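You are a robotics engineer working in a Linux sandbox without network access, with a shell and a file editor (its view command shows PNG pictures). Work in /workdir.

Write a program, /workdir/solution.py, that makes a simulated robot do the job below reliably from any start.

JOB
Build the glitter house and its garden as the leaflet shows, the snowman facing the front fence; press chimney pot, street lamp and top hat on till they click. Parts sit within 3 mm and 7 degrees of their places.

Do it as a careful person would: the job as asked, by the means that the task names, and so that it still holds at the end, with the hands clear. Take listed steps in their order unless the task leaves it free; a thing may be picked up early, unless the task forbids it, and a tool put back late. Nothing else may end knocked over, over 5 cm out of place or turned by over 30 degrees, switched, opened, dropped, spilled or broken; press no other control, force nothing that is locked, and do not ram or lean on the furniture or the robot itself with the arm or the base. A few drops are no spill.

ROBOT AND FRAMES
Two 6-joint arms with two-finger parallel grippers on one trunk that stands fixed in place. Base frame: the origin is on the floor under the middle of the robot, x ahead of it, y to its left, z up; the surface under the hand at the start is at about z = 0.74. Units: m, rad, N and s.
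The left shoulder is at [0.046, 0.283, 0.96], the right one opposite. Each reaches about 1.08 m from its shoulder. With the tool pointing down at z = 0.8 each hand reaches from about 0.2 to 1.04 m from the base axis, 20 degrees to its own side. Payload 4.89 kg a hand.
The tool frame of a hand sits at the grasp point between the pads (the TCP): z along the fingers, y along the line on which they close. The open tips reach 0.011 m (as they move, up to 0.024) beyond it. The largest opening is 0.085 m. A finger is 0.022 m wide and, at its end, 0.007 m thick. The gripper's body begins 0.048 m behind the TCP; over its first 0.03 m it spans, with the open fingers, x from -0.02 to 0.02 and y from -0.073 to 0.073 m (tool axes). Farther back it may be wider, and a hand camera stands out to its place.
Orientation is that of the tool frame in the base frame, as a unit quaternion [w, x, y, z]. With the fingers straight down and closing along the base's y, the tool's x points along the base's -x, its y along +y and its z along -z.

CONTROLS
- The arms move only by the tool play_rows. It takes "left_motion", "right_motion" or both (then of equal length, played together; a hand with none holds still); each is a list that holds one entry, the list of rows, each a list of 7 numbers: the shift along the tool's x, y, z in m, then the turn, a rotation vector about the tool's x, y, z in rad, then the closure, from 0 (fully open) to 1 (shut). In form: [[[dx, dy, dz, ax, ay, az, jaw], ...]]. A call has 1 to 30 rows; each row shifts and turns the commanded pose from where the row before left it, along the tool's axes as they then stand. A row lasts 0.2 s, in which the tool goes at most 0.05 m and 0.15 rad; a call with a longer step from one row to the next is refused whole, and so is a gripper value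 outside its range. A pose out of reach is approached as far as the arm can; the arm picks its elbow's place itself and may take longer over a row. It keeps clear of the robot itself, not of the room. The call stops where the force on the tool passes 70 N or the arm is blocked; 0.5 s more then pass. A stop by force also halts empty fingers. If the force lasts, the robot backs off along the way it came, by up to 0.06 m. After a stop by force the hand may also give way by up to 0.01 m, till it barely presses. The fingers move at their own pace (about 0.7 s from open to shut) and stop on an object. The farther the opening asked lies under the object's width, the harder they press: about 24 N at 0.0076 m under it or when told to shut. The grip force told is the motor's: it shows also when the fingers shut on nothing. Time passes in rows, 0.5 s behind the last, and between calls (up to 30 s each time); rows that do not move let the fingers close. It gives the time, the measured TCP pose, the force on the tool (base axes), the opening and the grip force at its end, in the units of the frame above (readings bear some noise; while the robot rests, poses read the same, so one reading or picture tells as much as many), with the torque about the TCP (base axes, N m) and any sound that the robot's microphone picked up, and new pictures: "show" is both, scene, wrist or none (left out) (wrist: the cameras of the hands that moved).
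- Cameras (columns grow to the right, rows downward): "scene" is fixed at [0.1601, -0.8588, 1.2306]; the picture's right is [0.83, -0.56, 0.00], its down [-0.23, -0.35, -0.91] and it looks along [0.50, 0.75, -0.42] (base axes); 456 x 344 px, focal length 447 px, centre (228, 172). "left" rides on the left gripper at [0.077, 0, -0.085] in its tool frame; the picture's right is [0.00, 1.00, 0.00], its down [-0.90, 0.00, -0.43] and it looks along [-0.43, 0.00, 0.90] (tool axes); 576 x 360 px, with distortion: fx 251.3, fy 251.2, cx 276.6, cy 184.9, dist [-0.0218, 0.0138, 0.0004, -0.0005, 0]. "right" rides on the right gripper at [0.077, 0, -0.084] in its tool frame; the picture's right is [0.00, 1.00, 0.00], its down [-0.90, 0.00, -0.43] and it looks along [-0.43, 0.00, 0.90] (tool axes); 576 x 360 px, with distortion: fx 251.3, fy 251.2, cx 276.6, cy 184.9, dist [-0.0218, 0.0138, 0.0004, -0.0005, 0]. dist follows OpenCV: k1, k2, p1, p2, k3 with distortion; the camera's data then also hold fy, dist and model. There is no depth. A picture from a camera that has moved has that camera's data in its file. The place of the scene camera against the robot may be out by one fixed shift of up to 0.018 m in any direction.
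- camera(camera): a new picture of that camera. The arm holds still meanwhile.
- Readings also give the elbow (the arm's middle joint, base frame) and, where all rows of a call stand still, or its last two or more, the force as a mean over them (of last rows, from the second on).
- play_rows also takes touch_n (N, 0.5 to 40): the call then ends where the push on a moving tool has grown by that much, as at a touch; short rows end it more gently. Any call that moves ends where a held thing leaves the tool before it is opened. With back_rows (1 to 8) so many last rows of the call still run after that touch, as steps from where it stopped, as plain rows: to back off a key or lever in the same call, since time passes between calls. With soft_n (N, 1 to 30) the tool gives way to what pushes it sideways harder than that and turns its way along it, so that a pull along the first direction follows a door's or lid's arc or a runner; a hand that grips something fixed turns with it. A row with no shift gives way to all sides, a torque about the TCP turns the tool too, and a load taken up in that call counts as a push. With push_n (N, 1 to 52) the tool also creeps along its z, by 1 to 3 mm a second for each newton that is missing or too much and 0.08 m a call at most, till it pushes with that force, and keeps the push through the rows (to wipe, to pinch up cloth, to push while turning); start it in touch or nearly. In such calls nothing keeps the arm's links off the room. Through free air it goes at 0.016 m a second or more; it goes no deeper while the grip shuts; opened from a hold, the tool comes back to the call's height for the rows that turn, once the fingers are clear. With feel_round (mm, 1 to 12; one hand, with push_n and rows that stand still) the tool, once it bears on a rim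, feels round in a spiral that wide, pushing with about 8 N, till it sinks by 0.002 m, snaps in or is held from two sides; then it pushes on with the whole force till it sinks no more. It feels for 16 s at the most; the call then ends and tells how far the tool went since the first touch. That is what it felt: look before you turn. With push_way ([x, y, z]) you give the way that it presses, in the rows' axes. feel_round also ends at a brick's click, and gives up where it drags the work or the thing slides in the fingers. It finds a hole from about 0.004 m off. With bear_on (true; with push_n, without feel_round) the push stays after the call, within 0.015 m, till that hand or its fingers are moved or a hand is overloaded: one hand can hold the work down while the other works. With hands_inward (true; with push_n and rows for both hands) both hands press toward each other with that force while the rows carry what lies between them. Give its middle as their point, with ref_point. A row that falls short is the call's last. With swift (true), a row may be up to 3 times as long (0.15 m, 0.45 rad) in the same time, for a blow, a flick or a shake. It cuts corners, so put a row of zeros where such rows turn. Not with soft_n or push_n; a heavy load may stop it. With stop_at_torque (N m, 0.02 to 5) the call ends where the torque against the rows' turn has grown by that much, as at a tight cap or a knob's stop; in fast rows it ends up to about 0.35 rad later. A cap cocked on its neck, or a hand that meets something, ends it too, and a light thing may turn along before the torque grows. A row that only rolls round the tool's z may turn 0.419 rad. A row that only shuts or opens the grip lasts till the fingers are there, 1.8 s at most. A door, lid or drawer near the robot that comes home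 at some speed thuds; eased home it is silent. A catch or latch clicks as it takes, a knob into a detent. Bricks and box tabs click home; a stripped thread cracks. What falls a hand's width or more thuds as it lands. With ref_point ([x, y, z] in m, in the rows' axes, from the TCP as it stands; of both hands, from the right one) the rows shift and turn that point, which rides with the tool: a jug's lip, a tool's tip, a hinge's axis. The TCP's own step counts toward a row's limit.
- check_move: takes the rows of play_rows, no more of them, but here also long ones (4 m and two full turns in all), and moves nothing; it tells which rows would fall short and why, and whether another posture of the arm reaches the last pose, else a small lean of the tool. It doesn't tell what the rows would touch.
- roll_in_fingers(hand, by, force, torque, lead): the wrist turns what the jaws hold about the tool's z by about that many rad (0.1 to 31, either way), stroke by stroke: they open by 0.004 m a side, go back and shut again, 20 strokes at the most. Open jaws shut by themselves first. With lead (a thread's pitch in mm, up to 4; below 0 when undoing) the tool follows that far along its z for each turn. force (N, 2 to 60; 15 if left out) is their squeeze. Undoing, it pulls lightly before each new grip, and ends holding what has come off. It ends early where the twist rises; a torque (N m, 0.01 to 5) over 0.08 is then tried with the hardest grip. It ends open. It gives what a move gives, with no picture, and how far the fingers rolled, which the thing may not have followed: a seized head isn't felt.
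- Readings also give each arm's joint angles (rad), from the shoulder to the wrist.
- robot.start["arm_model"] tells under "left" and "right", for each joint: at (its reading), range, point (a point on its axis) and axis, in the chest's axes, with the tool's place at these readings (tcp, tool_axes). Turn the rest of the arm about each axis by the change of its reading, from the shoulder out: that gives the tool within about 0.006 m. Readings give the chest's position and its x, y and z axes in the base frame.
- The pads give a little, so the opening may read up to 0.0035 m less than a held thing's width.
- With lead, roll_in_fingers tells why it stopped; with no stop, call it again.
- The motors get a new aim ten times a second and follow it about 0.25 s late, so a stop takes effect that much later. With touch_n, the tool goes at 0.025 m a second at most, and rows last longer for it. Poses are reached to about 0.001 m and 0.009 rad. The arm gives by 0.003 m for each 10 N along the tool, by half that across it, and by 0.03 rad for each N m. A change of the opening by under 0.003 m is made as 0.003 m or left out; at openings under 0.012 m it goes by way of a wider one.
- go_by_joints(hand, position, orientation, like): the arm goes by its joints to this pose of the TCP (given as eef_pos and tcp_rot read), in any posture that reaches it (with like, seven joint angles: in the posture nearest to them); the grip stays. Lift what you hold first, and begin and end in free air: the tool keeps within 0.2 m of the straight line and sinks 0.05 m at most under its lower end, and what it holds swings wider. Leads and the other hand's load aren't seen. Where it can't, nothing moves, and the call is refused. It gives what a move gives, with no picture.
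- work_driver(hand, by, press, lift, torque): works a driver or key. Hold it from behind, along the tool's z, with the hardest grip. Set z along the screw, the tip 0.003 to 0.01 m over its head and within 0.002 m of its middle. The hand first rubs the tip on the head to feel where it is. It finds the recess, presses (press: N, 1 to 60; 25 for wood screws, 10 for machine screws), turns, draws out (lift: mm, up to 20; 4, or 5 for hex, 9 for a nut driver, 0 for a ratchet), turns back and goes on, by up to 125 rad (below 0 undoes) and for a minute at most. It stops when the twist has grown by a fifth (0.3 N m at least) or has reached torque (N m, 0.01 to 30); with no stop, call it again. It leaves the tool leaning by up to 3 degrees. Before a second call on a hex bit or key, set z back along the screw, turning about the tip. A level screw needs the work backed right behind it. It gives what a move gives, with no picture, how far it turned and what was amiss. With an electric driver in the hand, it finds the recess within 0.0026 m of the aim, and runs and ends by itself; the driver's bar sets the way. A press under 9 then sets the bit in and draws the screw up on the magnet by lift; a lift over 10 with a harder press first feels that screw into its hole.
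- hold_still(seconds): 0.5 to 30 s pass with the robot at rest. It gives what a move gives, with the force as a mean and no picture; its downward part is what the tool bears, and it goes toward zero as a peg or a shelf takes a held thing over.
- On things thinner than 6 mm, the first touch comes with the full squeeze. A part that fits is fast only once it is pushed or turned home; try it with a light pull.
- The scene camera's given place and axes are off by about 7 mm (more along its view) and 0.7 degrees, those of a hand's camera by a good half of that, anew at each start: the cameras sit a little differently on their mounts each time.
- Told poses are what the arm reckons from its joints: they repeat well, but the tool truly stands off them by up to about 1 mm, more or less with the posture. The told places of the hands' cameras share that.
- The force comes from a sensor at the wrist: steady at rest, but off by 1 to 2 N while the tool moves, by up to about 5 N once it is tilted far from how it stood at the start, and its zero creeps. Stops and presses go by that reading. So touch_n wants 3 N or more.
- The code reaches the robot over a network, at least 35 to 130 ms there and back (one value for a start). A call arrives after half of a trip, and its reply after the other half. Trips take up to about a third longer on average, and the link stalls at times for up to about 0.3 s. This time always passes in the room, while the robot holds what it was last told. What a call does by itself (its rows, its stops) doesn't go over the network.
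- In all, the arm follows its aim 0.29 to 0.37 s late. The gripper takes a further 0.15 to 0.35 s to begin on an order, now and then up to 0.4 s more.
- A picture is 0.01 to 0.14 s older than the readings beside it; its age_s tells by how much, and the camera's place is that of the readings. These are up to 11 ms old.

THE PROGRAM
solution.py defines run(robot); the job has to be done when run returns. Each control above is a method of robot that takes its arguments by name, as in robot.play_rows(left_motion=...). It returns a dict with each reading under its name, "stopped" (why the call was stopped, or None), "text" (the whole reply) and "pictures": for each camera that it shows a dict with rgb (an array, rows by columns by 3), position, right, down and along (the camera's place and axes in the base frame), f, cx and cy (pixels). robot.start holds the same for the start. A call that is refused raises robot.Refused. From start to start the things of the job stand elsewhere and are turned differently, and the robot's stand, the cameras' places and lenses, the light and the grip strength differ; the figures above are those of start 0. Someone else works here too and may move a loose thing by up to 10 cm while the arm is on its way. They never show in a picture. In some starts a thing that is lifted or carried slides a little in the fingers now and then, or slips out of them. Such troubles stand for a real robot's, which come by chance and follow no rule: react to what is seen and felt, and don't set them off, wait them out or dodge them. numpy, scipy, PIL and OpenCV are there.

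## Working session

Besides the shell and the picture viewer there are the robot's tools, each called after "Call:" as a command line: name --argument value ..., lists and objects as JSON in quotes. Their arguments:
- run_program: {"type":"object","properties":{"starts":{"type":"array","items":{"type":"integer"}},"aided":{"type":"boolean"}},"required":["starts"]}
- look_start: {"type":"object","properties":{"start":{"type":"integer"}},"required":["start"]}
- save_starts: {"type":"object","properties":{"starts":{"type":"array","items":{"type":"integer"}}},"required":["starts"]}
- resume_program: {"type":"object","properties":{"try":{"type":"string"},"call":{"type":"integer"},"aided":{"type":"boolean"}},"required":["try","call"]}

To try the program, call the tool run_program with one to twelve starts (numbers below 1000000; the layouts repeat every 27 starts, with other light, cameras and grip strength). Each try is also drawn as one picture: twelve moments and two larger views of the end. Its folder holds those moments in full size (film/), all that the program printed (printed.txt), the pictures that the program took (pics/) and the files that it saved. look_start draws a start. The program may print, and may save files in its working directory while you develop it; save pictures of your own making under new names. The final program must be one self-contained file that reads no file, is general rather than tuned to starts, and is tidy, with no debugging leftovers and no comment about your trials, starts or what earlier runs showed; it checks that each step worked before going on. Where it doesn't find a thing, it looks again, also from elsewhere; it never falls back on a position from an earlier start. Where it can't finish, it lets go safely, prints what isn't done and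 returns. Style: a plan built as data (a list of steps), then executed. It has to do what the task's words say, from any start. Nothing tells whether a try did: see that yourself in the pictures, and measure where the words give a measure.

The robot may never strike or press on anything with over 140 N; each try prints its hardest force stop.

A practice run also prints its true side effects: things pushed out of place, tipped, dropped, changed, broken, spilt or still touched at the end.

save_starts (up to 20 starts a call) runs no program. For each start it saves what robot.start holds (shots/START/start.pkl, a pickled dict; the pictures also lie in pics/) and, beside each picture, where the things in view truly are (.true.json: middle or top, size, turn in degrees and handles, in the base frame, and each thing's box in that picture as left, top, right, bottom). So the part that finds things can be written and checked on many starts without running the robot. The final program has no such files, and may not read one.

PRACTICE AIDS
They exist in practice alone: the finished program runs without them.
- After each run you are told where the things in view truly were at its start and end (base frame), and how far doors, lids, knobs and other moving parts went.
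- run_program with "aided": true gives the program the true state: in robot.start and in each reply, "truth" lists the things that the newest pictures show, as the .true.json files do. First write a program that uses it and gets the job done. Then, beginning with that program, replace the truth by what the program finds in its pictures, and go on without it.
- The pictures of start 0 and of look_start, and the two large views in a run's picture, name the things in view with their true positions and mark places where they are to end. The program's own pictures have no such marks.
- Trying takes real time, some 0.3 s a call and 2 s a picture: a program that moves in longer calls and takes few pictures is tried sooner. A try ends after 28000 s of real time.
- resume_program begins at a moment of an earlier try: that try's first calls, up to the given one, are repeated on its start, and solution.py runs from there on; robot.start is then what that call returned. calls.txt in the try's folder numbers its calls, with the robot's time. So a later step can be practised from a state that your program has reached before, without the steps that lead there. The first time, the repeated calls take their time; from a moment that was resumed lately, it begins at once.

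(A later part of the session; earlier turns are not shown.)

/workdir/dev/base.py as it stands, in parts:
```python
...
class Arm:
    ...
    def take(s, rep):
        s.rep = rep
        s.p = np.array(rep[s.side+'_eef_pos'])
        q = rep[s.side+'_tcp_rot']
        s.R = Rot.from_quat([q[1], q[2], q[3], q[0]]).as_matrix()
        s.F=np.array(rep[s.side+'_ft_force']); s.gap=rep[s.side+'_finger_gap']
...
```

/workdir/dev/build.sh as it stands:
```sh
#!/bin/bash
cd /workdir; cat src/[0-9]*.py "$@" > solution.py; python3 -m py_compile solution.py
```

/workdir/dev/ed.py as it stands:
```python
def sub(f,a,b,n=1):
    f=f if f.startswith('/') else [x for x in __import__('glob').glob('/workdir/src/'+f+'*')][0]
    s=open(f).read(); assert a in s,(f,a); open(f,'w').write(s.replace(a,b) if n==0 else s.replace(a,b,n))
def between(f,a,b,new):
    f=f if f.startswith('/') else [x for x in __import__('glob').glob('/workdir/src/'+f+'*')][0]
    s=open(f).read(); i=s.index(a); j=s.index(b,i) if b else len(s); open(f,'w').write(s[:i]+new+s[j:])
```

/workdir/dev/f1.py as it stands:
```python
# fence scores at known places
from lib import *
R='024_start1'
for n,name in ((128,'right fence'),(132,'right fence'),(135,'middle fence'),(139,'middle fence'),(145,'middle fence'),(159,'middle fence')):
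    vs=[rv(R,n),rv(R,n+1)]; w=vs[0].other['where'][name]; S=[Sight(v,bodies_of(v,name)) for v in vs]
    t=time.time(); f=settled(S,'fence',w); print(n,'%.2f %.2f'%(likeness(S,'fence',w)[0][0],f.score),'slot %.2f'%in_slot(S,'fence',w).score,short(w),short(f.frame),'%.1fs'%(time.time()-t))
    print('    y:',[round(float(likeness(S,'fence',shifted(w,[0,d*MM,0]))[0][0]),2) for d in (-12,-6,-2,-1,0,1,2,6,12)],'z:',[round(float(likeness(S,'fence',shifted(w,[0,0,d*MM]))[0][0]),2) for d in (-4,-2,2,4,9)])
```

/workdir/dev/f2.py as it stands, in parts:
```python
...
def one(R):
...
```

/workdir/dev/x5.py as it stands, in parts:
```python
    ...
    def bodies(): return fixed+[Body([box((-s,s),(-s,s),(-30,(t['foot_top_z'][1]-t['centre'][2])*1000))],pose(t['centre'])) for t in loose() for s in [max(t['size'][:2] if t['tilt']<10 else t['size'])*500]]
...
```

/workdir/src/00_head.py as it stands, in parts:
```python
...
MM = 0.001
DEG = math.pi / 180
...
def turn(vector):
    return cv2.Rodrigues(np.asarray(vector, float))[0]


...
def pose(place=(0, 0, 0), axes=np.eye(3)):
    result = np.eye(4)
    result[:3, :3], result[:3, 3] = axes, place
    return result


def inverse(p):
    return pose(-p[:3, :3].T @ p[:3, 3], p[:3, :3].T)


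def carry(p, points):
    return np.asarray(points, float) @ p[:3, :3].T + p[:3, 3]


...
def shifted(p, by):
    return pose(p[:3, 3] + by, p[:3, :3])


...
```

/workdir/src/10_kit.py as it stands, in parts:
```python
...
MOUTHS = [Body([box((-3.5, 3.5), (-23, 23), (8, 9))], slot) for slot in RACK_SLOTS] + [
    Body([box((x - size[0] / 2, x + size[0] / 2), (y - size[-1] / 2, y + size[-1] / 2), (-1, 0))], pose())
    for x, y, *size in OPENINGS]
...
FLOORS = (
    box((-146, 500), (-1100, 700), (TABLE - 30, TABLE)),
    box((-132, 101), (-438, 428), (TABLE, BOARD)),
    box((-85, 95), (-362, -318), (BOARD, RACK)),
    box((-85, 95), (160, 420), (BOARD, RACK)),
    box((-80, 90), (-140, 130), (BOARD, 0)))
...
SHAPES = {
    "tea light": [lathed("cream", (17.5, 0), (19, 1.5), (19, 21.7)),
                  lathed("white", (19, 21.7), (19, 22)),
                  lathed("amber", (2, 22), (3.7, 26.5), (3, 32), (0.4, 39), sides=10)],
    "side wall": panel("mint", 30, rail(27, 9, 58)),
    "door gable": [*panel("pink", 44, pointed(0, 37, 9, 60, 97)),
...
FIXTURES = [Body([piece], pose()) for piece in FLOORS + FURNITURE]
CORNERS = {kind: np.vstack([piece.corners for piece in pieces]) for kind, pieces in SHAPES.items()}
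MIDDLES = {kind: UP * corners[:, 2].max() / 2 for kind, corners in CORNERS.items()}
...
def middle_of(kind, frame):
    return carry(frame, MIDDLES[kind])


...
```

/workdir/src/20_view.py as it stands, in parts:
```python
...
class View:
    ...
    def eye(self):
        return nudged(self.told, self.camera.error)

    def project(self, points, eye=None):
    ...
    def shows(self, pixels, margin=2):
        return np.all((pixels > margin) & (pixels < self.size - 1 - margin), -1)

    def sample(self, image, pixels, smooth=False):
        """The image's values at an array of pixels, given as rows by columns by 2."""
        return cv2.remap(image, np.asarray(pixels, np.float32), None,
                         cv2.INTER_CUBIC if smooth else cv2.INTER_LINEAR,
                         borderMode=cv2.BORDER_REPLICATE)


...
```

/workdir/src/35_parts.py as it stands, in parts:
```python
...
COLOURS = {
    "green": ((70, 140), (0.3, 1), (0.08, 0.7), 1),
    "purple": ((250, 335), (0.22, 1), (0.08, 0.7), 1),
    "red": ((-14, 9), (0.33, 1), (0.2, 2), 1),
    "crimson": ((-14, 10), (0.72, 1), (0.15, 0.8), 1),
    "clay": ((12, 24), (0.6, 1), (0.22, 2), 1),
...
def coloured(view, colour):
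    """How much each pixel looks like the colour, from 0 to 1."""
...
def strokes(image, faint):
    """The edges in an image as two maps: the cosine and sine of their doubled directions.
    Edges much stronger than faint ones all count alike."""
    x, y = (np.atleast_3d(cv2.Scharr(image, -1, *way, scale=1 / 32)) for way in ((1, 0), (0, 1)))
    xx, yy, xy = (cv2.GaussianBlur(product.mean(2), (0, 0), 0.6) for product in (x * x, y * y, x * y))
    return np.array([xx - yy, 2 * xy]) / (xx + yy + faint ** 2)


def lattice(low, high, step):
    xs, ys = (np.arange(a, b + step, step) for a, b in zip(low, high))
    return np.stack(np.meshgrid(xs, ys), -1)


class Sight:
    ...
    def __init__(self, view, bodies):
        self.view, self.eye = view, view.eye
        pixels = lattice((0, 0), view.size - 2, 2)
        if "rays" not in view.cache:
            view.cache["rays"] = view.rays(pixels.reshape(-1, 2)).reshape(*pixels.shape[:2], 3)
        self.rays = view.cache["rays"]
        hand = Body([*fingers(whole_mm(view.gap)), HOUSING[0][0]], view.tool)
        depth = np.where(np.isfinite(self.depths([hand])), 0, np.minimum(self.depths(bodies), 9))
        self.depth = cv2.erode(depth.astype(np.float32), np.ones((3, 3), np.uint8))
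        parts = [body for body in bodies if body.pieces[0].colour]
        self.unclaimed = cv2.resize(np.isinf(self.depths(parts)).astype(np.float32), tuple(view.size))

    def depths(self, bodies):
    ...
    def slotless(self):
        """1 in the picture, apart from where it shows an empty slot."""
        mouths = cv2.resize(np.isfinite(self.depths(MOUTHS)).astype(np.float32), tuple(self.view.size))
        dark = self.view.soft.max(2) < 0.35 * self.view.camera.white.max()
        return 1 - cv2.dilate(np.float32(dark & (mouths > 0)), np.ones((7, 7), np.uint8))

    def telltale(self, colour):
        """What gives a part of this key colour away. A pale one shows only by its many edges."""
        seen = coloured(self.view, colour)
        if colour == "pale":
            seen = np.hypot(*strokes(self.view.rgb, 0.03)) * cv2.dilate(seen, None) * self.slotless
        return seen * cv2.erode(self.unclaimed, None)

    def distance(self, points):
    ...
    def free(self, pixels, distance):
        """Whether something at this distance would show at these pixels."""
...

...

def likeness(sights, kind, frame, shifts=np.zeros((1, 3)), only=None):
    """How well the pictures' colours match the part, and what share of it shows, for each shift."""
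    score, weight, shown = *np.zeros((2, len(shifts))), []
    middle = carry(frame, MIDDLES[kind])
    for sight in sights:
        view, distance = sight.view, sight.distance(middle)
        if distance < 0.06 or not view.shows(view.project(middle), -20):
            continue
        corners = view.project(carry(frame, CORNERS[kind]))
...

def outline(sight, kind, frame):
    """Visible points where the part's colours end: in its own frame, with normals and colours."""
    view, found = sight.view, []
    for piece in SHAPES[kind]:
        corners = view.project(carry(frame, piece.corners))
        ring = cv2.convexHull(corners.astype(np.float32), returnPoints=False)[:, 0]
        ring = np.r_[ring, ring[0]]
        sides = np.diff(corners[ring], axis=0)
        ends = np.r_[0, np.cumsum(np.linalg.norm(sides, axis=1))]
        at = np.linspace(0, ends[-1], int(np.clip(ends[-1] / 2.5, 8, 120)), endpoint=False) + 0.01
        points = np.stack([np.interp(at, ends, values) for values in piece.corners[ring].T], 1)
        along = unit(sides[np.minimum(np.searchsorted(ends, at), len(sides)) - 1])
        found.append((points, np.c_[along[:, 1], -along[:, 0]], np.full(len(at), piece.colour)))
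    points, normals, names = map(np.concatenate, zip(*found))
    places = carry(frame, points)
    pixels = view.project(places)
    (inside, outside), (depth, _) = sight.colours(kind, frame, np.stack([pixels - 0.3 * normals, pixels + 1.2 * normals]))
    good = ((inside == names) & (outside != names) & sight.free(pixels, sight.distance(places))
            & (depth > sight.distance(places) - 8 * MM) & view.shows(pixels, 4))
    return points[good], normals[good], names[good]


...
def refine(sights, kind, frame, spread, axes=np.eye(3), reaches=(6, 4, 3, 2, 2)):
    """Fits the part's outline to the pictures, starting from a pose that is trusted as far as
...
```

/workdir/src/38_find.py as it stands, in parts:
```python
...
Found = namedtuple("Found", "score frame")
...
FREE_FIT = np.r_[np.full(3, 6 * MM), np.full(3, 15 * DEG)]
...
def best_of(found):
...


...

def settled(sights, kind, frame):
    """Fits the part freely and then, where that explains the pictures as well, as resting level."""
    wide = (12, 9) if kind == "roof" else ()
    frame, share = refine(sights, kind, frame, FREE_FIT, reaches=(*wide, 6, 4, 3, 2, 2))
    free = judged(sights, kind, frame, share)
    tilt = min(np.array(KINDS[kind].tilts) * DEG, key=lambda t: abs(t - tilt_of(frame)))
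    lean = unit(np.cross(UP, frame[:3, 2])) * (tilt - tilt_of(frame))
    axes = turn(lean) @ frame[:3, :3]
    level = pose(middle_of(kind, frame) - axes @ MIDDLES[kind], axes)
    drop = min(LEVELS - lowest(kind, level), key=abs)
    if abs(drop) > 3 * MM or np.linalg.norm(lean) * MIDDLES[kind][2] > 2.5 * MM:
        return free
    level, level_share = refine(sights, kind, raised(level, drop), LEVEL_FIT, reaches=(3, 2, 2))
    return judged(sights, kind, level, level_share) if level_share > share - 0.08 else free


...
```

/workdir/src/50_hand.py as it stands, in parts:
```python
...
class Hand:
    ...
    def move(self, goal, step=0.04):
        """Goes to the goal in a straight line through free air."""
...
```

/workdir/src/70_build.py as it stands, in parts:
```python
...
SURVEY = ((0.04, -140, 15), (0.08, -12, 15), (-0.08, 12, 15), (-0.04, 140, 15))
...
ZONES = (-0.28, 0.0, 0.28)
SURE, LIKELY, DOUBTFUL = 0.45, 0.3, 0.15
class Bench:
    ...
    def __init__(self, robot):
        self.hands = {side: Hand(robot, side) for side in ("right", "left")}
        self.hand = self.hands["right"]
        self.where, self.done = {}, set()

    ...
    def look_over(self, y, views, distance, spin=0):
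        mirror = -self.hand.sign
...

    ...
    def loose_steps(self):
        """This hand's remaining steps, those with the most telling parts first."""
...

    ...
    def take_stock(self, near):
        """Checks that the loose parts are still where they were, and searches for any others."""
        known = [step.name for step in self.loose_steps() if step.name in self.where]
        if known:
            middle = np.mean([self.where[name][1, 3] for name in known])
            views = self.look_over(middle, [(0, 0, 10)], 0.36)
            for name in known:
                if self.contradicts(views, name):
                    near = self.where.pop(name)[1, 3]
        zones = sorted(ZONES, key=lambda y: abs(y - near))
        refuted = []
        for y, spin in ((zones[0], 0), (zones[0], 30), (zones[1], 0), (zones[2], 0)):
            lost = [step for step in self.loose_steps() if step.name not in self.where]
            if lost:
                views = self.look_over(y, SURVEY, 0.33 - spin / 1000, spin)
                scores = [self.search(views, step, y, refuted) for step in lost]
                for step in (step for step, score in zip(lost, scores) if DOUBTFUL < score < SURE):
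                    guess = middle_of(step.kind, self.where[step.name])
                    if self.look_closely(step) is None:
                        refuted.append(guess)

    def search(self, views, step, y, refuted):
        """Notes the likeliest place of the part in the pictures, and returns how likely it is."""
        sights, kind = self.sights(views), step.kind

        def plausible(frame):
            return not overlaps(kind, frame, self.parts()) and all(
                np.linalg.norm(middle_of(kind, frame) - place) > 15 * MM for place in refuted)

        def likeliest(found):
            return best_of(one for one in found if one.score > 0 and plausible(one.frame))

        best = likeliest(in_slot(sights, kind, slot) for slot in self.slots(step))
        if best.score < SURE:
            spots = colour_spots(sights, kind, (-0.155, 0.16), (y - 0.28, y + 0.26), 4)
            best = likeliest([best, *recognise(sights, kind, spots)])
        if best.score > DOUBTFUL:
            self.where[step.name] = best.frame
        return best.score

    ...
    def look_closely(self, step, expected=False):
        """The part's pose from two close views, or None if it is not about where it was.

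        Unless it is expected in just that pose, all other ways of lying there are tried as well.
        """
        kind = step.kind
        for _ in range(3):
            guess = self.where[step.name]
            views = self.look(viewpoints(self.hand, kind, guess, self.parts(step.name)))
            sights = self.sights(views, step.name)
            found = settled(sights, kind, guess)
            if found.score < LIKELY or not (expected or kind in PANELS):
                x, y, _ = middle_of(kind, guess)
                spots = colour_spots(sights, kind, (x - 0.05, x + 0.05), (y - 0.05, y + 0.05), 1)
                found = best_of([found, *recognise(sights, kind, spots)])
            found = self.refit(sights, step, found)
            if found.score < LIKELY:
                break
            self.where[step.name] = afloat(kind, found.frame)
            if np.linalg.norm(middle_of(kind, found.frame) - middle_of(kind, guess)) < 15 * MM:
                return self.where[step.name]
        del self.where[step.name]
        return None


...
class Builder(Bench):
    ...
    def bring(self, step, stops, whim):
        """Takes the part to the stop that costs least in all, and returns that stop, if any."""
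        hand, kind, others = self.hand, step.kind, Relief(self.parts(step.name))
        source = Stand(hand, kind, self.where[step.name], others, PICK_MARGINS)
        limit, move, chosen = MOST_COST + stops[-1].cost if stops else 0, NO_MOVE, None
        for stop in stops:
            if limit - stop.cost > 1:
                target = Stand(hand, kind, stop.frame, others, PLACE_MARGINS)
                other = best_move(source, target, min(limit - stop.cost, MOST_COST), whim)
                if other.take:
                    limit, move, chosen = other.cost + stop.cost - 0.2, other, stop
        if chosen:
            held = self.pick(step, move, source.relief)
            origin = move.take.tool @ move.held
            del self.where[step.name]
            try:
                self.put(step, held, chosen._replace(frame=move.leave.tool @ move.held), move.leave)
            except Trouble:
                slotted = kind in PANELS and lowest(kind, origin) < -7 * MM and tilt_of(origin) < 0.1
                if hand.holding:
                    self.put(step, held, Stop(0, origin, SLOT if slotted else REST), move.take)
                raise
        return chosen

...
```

View /workdir/v/a.png

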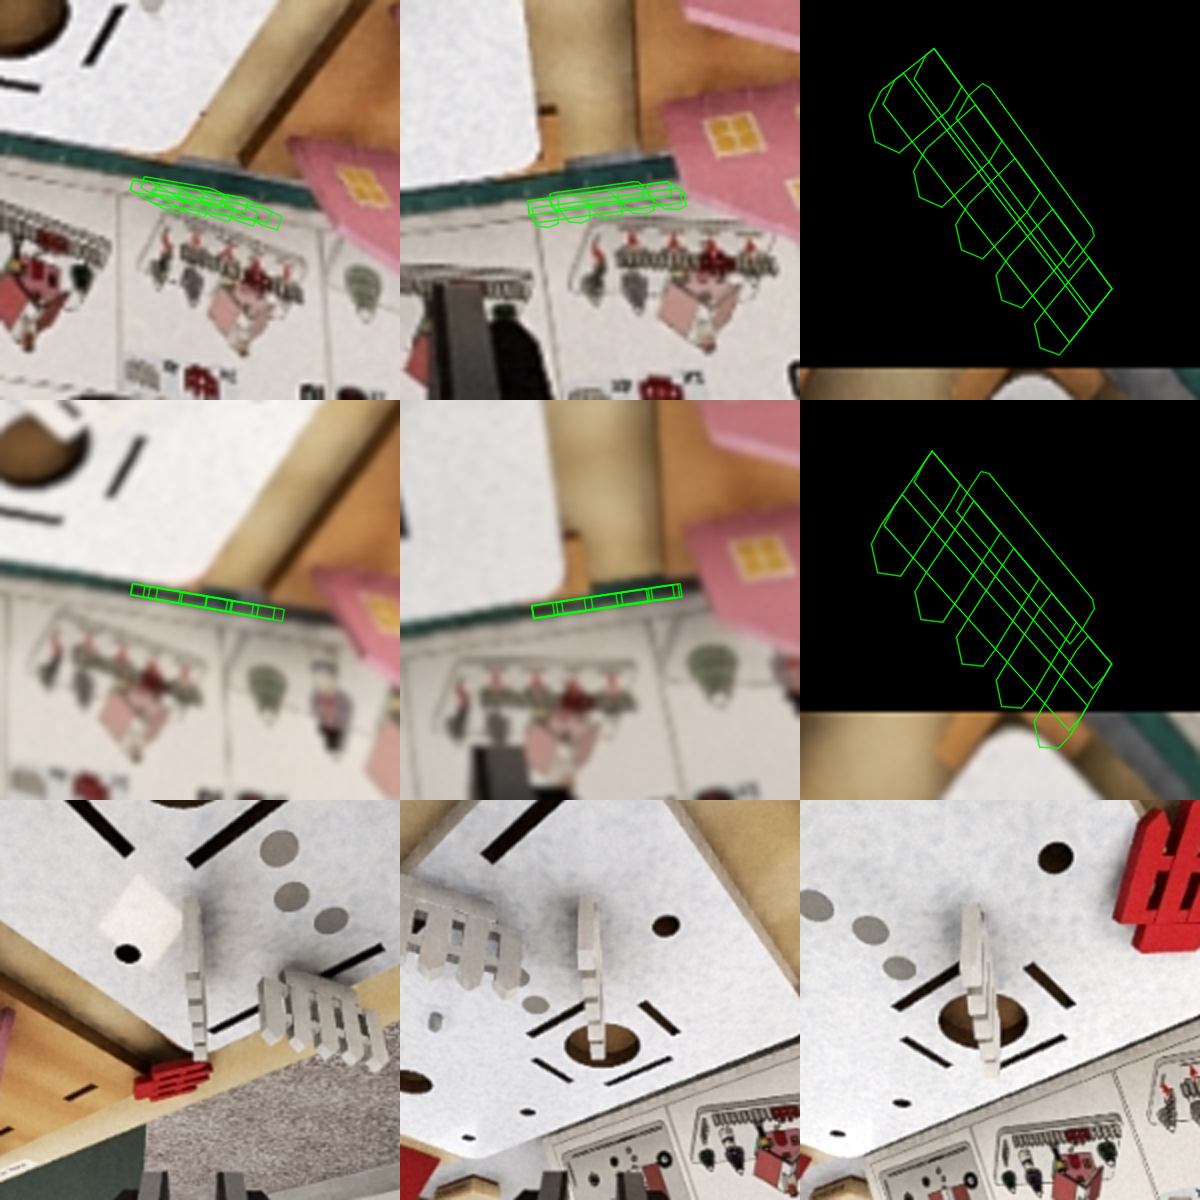

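```bash
cd /workdir/dev; cat > /tmp/e.py <<'E'
from ed import *
between('35_parts','def likeness(','def outline(','''class Template:
    """A part as one picture would show it, to be compared with that picture at many shifts."""

    def __init__(self, sight, kind, frame, shifts):
        view, middle = sight.view, middle_of(kind, frame)
        corners, distance = view.project(carry(frame, CORNERS[kind])), sight.distance(middle)
        low, high, scale = corners.min(0), corners.max(0), view.focal[0] / distance
        step = math.sqrt(np.prod(high - low)) / (24 if len(shifts) > 1 else 48)
        step = max(1.0, 1.2 * MM * scale if kind == "fence" else step)
        moves = (view.project(middle + shifts) - view.project(middle)) / step
        reach = math.ceil(abs(moves).max()) + 1
        self.sight, self.frame, self.cell, self.moves = sight, frame, step / scale, moves + reach
        self.pixels = lattice(low - (reach + 3) * step, high + (reach + 3) * step, step)
        self.inner = self.pixels[reach:-reach, reach:-reach]
        self.names, self.depth = sight.colours(kind, frame, self.inner)
        self.body = np.float32(self.names != "")
        distance -= 20 * MM
        if len(shifts) == 1:
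            distance = np.pad(np.where(self.body, self.depth, distance), reach, "edge")
        self.free = np.float32(sight.free(self.pixels, distance))
        self.share = self.summed(self.free, self.body) / (self.body.sum() + 1e-6)

    def seen(self, image):
        return self.sight.view.sample(image, self.pixels)

    def summed(self, image, mask):
        """The sum of what shows of the image under the mask, for each shift."""
        sums = cv2.matchTemplate(image * self.free, mask, cv2.TM_CCORR)
        return self.sight.view.sample(sums, self.moves[None])[0]

    def colour_match(self, colour):
        """How well one of the part's colours matches, and how much that counts."""
        own, seen = np.float32(self.names == colour), self.seen(coloured(self.sight.view, colour))
        around = np.maximum(cv2.dilate(own, None, iterations=2), self.body) - own
        union = np.maximum(self.summed(self.free, own) + self.summed(seen, around), 0) + 0.01
        return self.summed(seen, own) / union, COLOURS[colour][3] * np.sqrt(union) * self.cell

    def edge_match(self):
        """How well the edges of a pale flat part match, and how much of its face shows."""
        sight, view = self.sight, self.sight.view
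        rays = view.rays(self.inner.reshape(-1, 2)).reshape(*self.body.shape, 3)
        hits = sight.eye[:3, 3] + rays * np.minimum(self.depth, 9)[..., None]
        face = self.body * (abs(carry(inverse(self.frame), hits)[..., 0]) > 2.45 * MM)
        drawn = strokes(cv2.GaussianBlur(self.body + face, (0, 0), 0.6), 0.25)
        found = strokes(self.seen(view.soft), 0.015) * self.seen(sight.slotless)
        fit = sum(map(self.summed, found, drawn)) / (self.summed(self.free, np.hypot(*drawn)) + 1)
        area = np.maximum(self.summed(self.free, face), 0)
        paleness = self.summed(self.seen(coloured(view, "pale")), face) / (area + 1)
        return 2 * fit * np.minimum(1, 1.3 * paleness), area * self.cell ** 2


def likeness(sights, kind, frame, shifts=np.zeros((1, 3)), only=None):
    """How well the pictures match the part, and what share of it shows, for each shift."""
    middle, nothing = middle_of(kind, frame), np.zeros(len(shifts))
    templates = [Template(sight, kind, frame, shifts) for sight in sights
                 if sight.distance(middle) > 0.06 and sight.view.shows(sight.view.project(middle), -20)]
    if kind == "fence":
        matches = [(nothing, nothing + (20 * MM) ** 2), *(one.edge_match() for one in templates)]
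    else:
        colours = [only] if only else {piece.colour for piece in SHAPES[kind]}
        matches = [(nothing, nothing + 1e-9),
                   *(one.colour_match(colour) for one in templates for colour in colours)]
    scores, weights = np.swapaxes(matches, 0, 1)
    return np.average(scores, 0, weights), np.mean([one.share for one in templates] or [nothing], 0)


''')
sub('35_parts','''cv2.dilate(seen, None) * self.slotless
''','''cv2.dilate(seen, None) * self.slotless
            seen *= self.covered(FIXTURES[len(FLOORS):]) == 0
''')
sub('35_parts','''        mouths = cv2.resize(np.isfinite(self.depths(MOUTHS)).astype(np.float32), tuple(self.view.size))
''','')
sub('35_parts','(mouths > 0)','(self.covered(MOUTHS) > 0)')
sub('35_parts','''        parts = [body for body in bodies if body.pieces[0].colour]
        self.unclaimed = cv2.resize(np.isinf(self.depths(parts)).astype(np.float32), tuple(view.size))
''','''        self.unclaimed = 1 - self.covered([body for body in bodies if body.pieces[0].colour])

    def covered(self, bodies):
        """1 where the picture shows any of the bodies."""
        return cv2.resize(np.float32(np.isfinite(self.depths(bodies))), tuple(self.view.size))
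''')
sub('38_find','''def settled(sights, kind, frame):
    """Fits the part freely and then, where that explains the pictures as well, as resting level."""
    wide = (12, 9) if kind == "roof" else ()
    frame, share = refine(sights, kind, frame, FREE_FIT, reaches=(*wide, 6, 4, 3, 2, 2))
''','''def climbed(sights, kind, frame):
    """The best match near a pose, reached by trying ever smaller turns and shifts."""
    cube = np.array(list(itertools.product(range(-2, 3), repeat=3)))
    best = Found(-1, frame)
    for size, axis, sign in itertools.product((8, 5, 3, 2), np.eye(3), (1, -1)):
        spin, shifts = turn(axis * sign * size * DEG), cube * size / 5 * MM
        tried = best.frame @ pose(MIDDLES[kind] - spin @ MIDDLES[kind], spin)
        scores = likeness(sights, kind, tried, shifts)[0]
        best = best_of([best, Found(scores.max(), shifted(tried, shifts[scores.argmax()]))])
    return best.frame


def settled(sights, kind, frame):
    """Fits the part freely and then, where that explains the pictures as well, as resting level."""
    if kind == "fence":
        frame = climbed(sights, kind, frame)
    wide = {"roof": (12, 9, 6, 4, 3), "fence": ()}.get(kind, (6, 4, 3))
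    frame, share = refine(sights, kind, frame, FREE_FIT, reaches=(*wide, 2, 2))
''')
E
./py /tmp/e.py; ./py f1.py | grep -v "^ "; time ./py f2.py
```

```text
128 0.64 0.61 slot 0.61 [-66.  295.1 -13. ] t0 y0 [-65.5 294.8 -13. ] t0 y-0 0.4s
132 0.68 0.57 slot 0.57 [-64. -83.  -9.] t0 y0 [-63.3 -82.3  -9. ] t0 y0 0.4s
135 0.64 0.52 slot 0.51 [-65.8 380.1 -13. ] t0 y-0 [-65.9 380.2 -13.6] t1 y0 0.4s
139 0.47 0.37 slot 0.38 [-64. -24.  -9.] t0 y-0 [-63.1 -24.   -9. ] t0 y0 0.4s
145 0.05 0.03 slot 0.02 [ 53.7 -73.1   4.3] t90 y99 [ 55.8 -81.6  -4.7] t90 y88 0.4s
159 0.05 0.06 slot 0.02 [ 53.9 -77.7   2.6] t90 y95 [ 52.4 -80.   -1.4] t78 y161 0.4s
025_start5
 y0.00 39s 0.59 e[-1 -2  2] t0/0 | spots [-47 128] [25 98] [-5 62] [-83 140] | 0.29 e[-134 -273  -13] t34/0 | 0.27 e[ 0 -1  1] t0/0
 y0.28 35s 0.70 e[ 1 -1  1] t0/0 | spots [ -5 336] [-65 372] [ 7 60] [133 438] | 0.51 e[ 0 -2  1] t0/0 | 0.41 e[ 1 -2  1] t0/0
   close [-65. 137.   5.] 0.47 e[-1 -2  2] t0/0 | 0.00 e[  8 -26 -18] t90/0
   close [-65. 382.   6.] 0.53 e[ 0 -2  1] t0/0 | 0.53 e[ 0 -2  1] t0/0
   close [-10. 318.  15.] 0.70 e[ 1 -1  1] t0/0 | 0.38 e[-2 -2  1] t14/0 | 0.09 e[ 21  16 -23] t2/0
   close [ 9. 58. 19.] 0.16 e[ 3  1 -3] t0/0 | 0.16 e[ 34 -12  27] t44/0 | 0.13 e[ 4 -5 -7] t18/0
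025_start6
 y0.00 30s 0.64 e[-1 -1  0] t90/93 | spots [-65 224] [ 7 26] [-29  44] [ -29 -130] | 0.58 e[0 0 0] t0/0 | 0.53 e[-1 -1  1] t90/90
 y0.28 35s 0.52 e[-1  1  0] t0/0 | spots [-65 234] [-125  360] [133 450] [67 42] | 0.74 e[-2  0  1] t89/90 | 0.57 e[-2 -1  1] t99/93
   close [-65.  46.  19.] 0.22 e[ -3 -10 -13] t18/0 | 0.22 e[ -6 -16 -16] t5/0 | 0.21 e[ 12   9 -14] t89/0
   close [-66. 236.  15.] 0.45 e[-1  0  0] t0/0
   close [-30.  65.   2.] 0.42 e[-11 -13  -9] t0/0 | 0.37 e[-13 -14 -11] t16/0 | 0.35 e[-13 -14 -12] t20/0
   close [ 0. 39.  6.] 0.54 e[-1 -1  1] t90/90 | 0.30 e[14 14 21] t63/90 | 0.04 e[ 0  0 -9] t89/90
025_start7
 y0.00 31s 0.74 e[ 0 -2  1] t89/90 | spots [ 1 32] [-41 140] [-77 164] [ -23 -130] | 0.34 e[-1 -2  1] t68/73 | 0.29 e[ 135 -112   -7] t29/0
 y0.28 35s 0.57 e[-1 -1  0] t0/0 | spots [ 49 252] [-77 156] [-125  360] [67 42] | 0.37 e[134 -93  -7] t30/0 | 0.36 e[ 87 170 -33] t30/0
   close [-59. 150.  -4.] 0.68 e[ 0 -2  0] t90/90 | 0.25 e[ 0 -1  7] t41/90
   close [-63. 136.   3.] 0.33 e[ 0  1 -2] t71/73 | 0.23 e[-18  -2  -5] t49/0 | 0.19 e[ 4  1 -5] t39/73
   close [-50. 148.  25.] 0.60 e[ 0 -1  0] t0/0 | 0.30 e[ 7 12 -9] t16/0 | 0.27 e[ 2  4 -7] t47/73
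   close [ 49. 253.  15.] 0.60 e[-1 -1  0] t0/0
025_start13
 y0.00 31s 1.30 e[-1 -1  2] t90/86 | spots [ 13 128] [-71 164] [-23 122] [-101  140] | 0.88 e[ 0 -2  0] t59/58 | 0.44 e[-106 -206   -3] t20/58
 y0.28 35s 1.10 e[-1 -1  3] t89/86 | spots [  7 372] [  7 132] [-71 168] [133 426] | 0.76 e[-1 -1  0] t59/58 | 0.55 e[-1 -2  0] t0/0
   close [-38. 128.  -1.] 0.30 e[  7  12 -13] t42/38 | 0.28 e[  2  14 -11] t44/38 | 0.18 e[  7 -22  20] t37/38
   close [-81. 153.  -2.] 1.13 e[-1 -1  0] t85/86 | 1.13 e[-1 -1  0] t85/86
   close [  5. 381.   6.] 0.58 e[-1 -1  0] t0/0
   close [ 13. 132.  11.] 0.34 e[-2 -2  0] t70/38 | 0.23 e[-2  0 -2] t92/38 | 0.14 e[3 4 2] t60/38
025_start14
 y0.00 31s 0.31 e[0 0 1] t7/0 | spots [-29  80] [-23  32] [-89 -58] [-89  32] | 0.30 e[ -80 -110  -13] t20/0 | 0.29 e[-77 -78 -10] t14/0
 y0.28 38s 0.56 e[ 0 -1 -1] t0/0 | spots [ 43 330] [-59 306] [-125  360] [-23  78] | 0.44 e[-1  0 -1] t0/0 | 0.42 e[ 0 -1 -1] t0/0
   close [-65.  46.  20.] 0.53 e[-1  0 -1] t0/0 | 0.36 e[ 0  6 -5] t0/0 | 0.26 e[ 7 -5 -3] t22/0
   close [-66. 316.  16.] 0.53 e[ 0 -1 -1] t0/0
   close [-16.  72.  20.] 0.14 e[  8   6 -12] t9/0 | 0.13 e[  0  -6 -15] t16/0 | 0.11 e[  1 -31 -17] t59/0
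   close [ 48. 322.  16.] 0.72 e[-1  0 -1] t0/0 | 0.29 e[ -9  -7 -11] t60/0 | 0.24 e[-13 -10 -15] t19/0
real	3m51.120s
user	6m7.900s
sys	0m0.964s
```

```bash
cd /workdir/dev; cat > /tmp/e.py <<'E'
from ed import *
between('35_parts','''    if kind == "fence":
        matches =''','def outline(','''    if kind == "fence":
        doubt, matches = (20 * MM) ** 2, [one.edge_match() for one in templates]
    else:
        colours = [only] if only else {piece.colour for piece in SHAPES[kind]}
        doubt, matches = 1e-9, [one.colour_match(colour) for one in templates for colour in colours]
    weight = sum((weight for _, weight in matches), nothing)
    score = sum((fit * weight for fit, weight in matches), nothing)
    share = np.mean([one.share for one in templates] or [nothing], 0)
    return score / (weight + doubt), share * weight / (weight + doubt)


''')
between('70_build','''        zones = sorted(ZONES''','''    def search(''','''        zones = sorted(ZONES, key=lambda y: abs(y - near))
        surveys = [(np.clip(near, -0.3, 0.3), 0), (zones[0], 30), (zones[1], 0), (zones[2], 0)]
        for y, spin in surveys:
            lost = [step for step in self.loose_steps() if step.name not in self.where]
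            if not lost:
                return
            views = self.look_over(y, SURVEY, 0.33 - spin / 1000, spin)
            scores = [self.search(views, step, y) for step in lost]
            for step, score in zip(lost, scores):
                if DOUBTFUL < score < SURE and self.look_closely(step) is None:
                    self.search(views, step, y) > DOUBTFUL and self.look_closely(step)
        self.refuted.clear()

''')
sub('70_build','''                    self.search(views, step, y) > DOUBTFUL and self.look_closely(step)
''','''                    if self.search(views, step, y) > DOUBTFUL:
                        self.look_closely(step)
''')
sub('70_build','def search(self, views, step, y, refuted):','def search(self, views, step, y):')
sub('70_build','''np.linalg.norm(middle_of(kind, frame) - place) > 15 * MM for place in refuted)''','''np.linalg.norm(middle_of(kind, frame) - place) > 15 * MM
                for other, place in self.refuted if other == kind)''')
sub('70_build','self.where, self.done = {}, set()','self.where, self.done, self.refuted = {}, set(), []')
sub('70_build','''            if found.score < LIKELY:
                break''','''            if found.score < (DOUBTFUL + 0.05 if expected else LIKELY):
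                break''')
sub('70_build','''        del self.where[step.name]
        return None''','''        self.refuted.append((kind, middle_of(kind, self.where.pop(step.name))))
        return None''')
sub('70_build','''            origin = move.take.tool @ move.held
            del self.where[step.name]
''','''            origin = move.take.tool @ move.held
            del self.where[step.name]
            self.refuted.clear()
''')
sub('70_build','(y - 0.28, y + 0.26), 4)','(y - 0.28, y + 0.26), 5)')
E
./py /tmp/e.py; ./py f1.py | grep -v "^ "; cd ..; dev/build.sh dev/trace.py
```

```text
128 0.64 0.61 slot 0.61 [-66.  295.1 -13. ] t0 y0 [-65.5 294.8 -13. ] t0 y-0 0.4s
132 0.68 0.57 slot 0.57 [-64. -83.  -9.] t0 y0 [-63.3 -82.3  -9. ] t0 y0 0.4s
135 0.64 0.52 slot 0.51 [-65.8 380.1 -13. ] t0 y-0 [-65.9 380.2 -13.6] t1 y0 0.4s
139 0.47 0.37 slot 0.38 [-64. -24.  -9.] t0 y-0 [-63.1 -24.   -9. ] t0 y0 0.4s
145 0.05 0.02 slot 0.02 [ 53.7 -73.1   4.3] t90 y99 [ 55.8 -81.6  -4.7] t90 y88 0.4s
159 0.05 0.06 slot 0.02 [ 53.9 -77.7   2.6] t90 y95 [ 52.4 -80.   -1.4] t78 y161 0.4s
```

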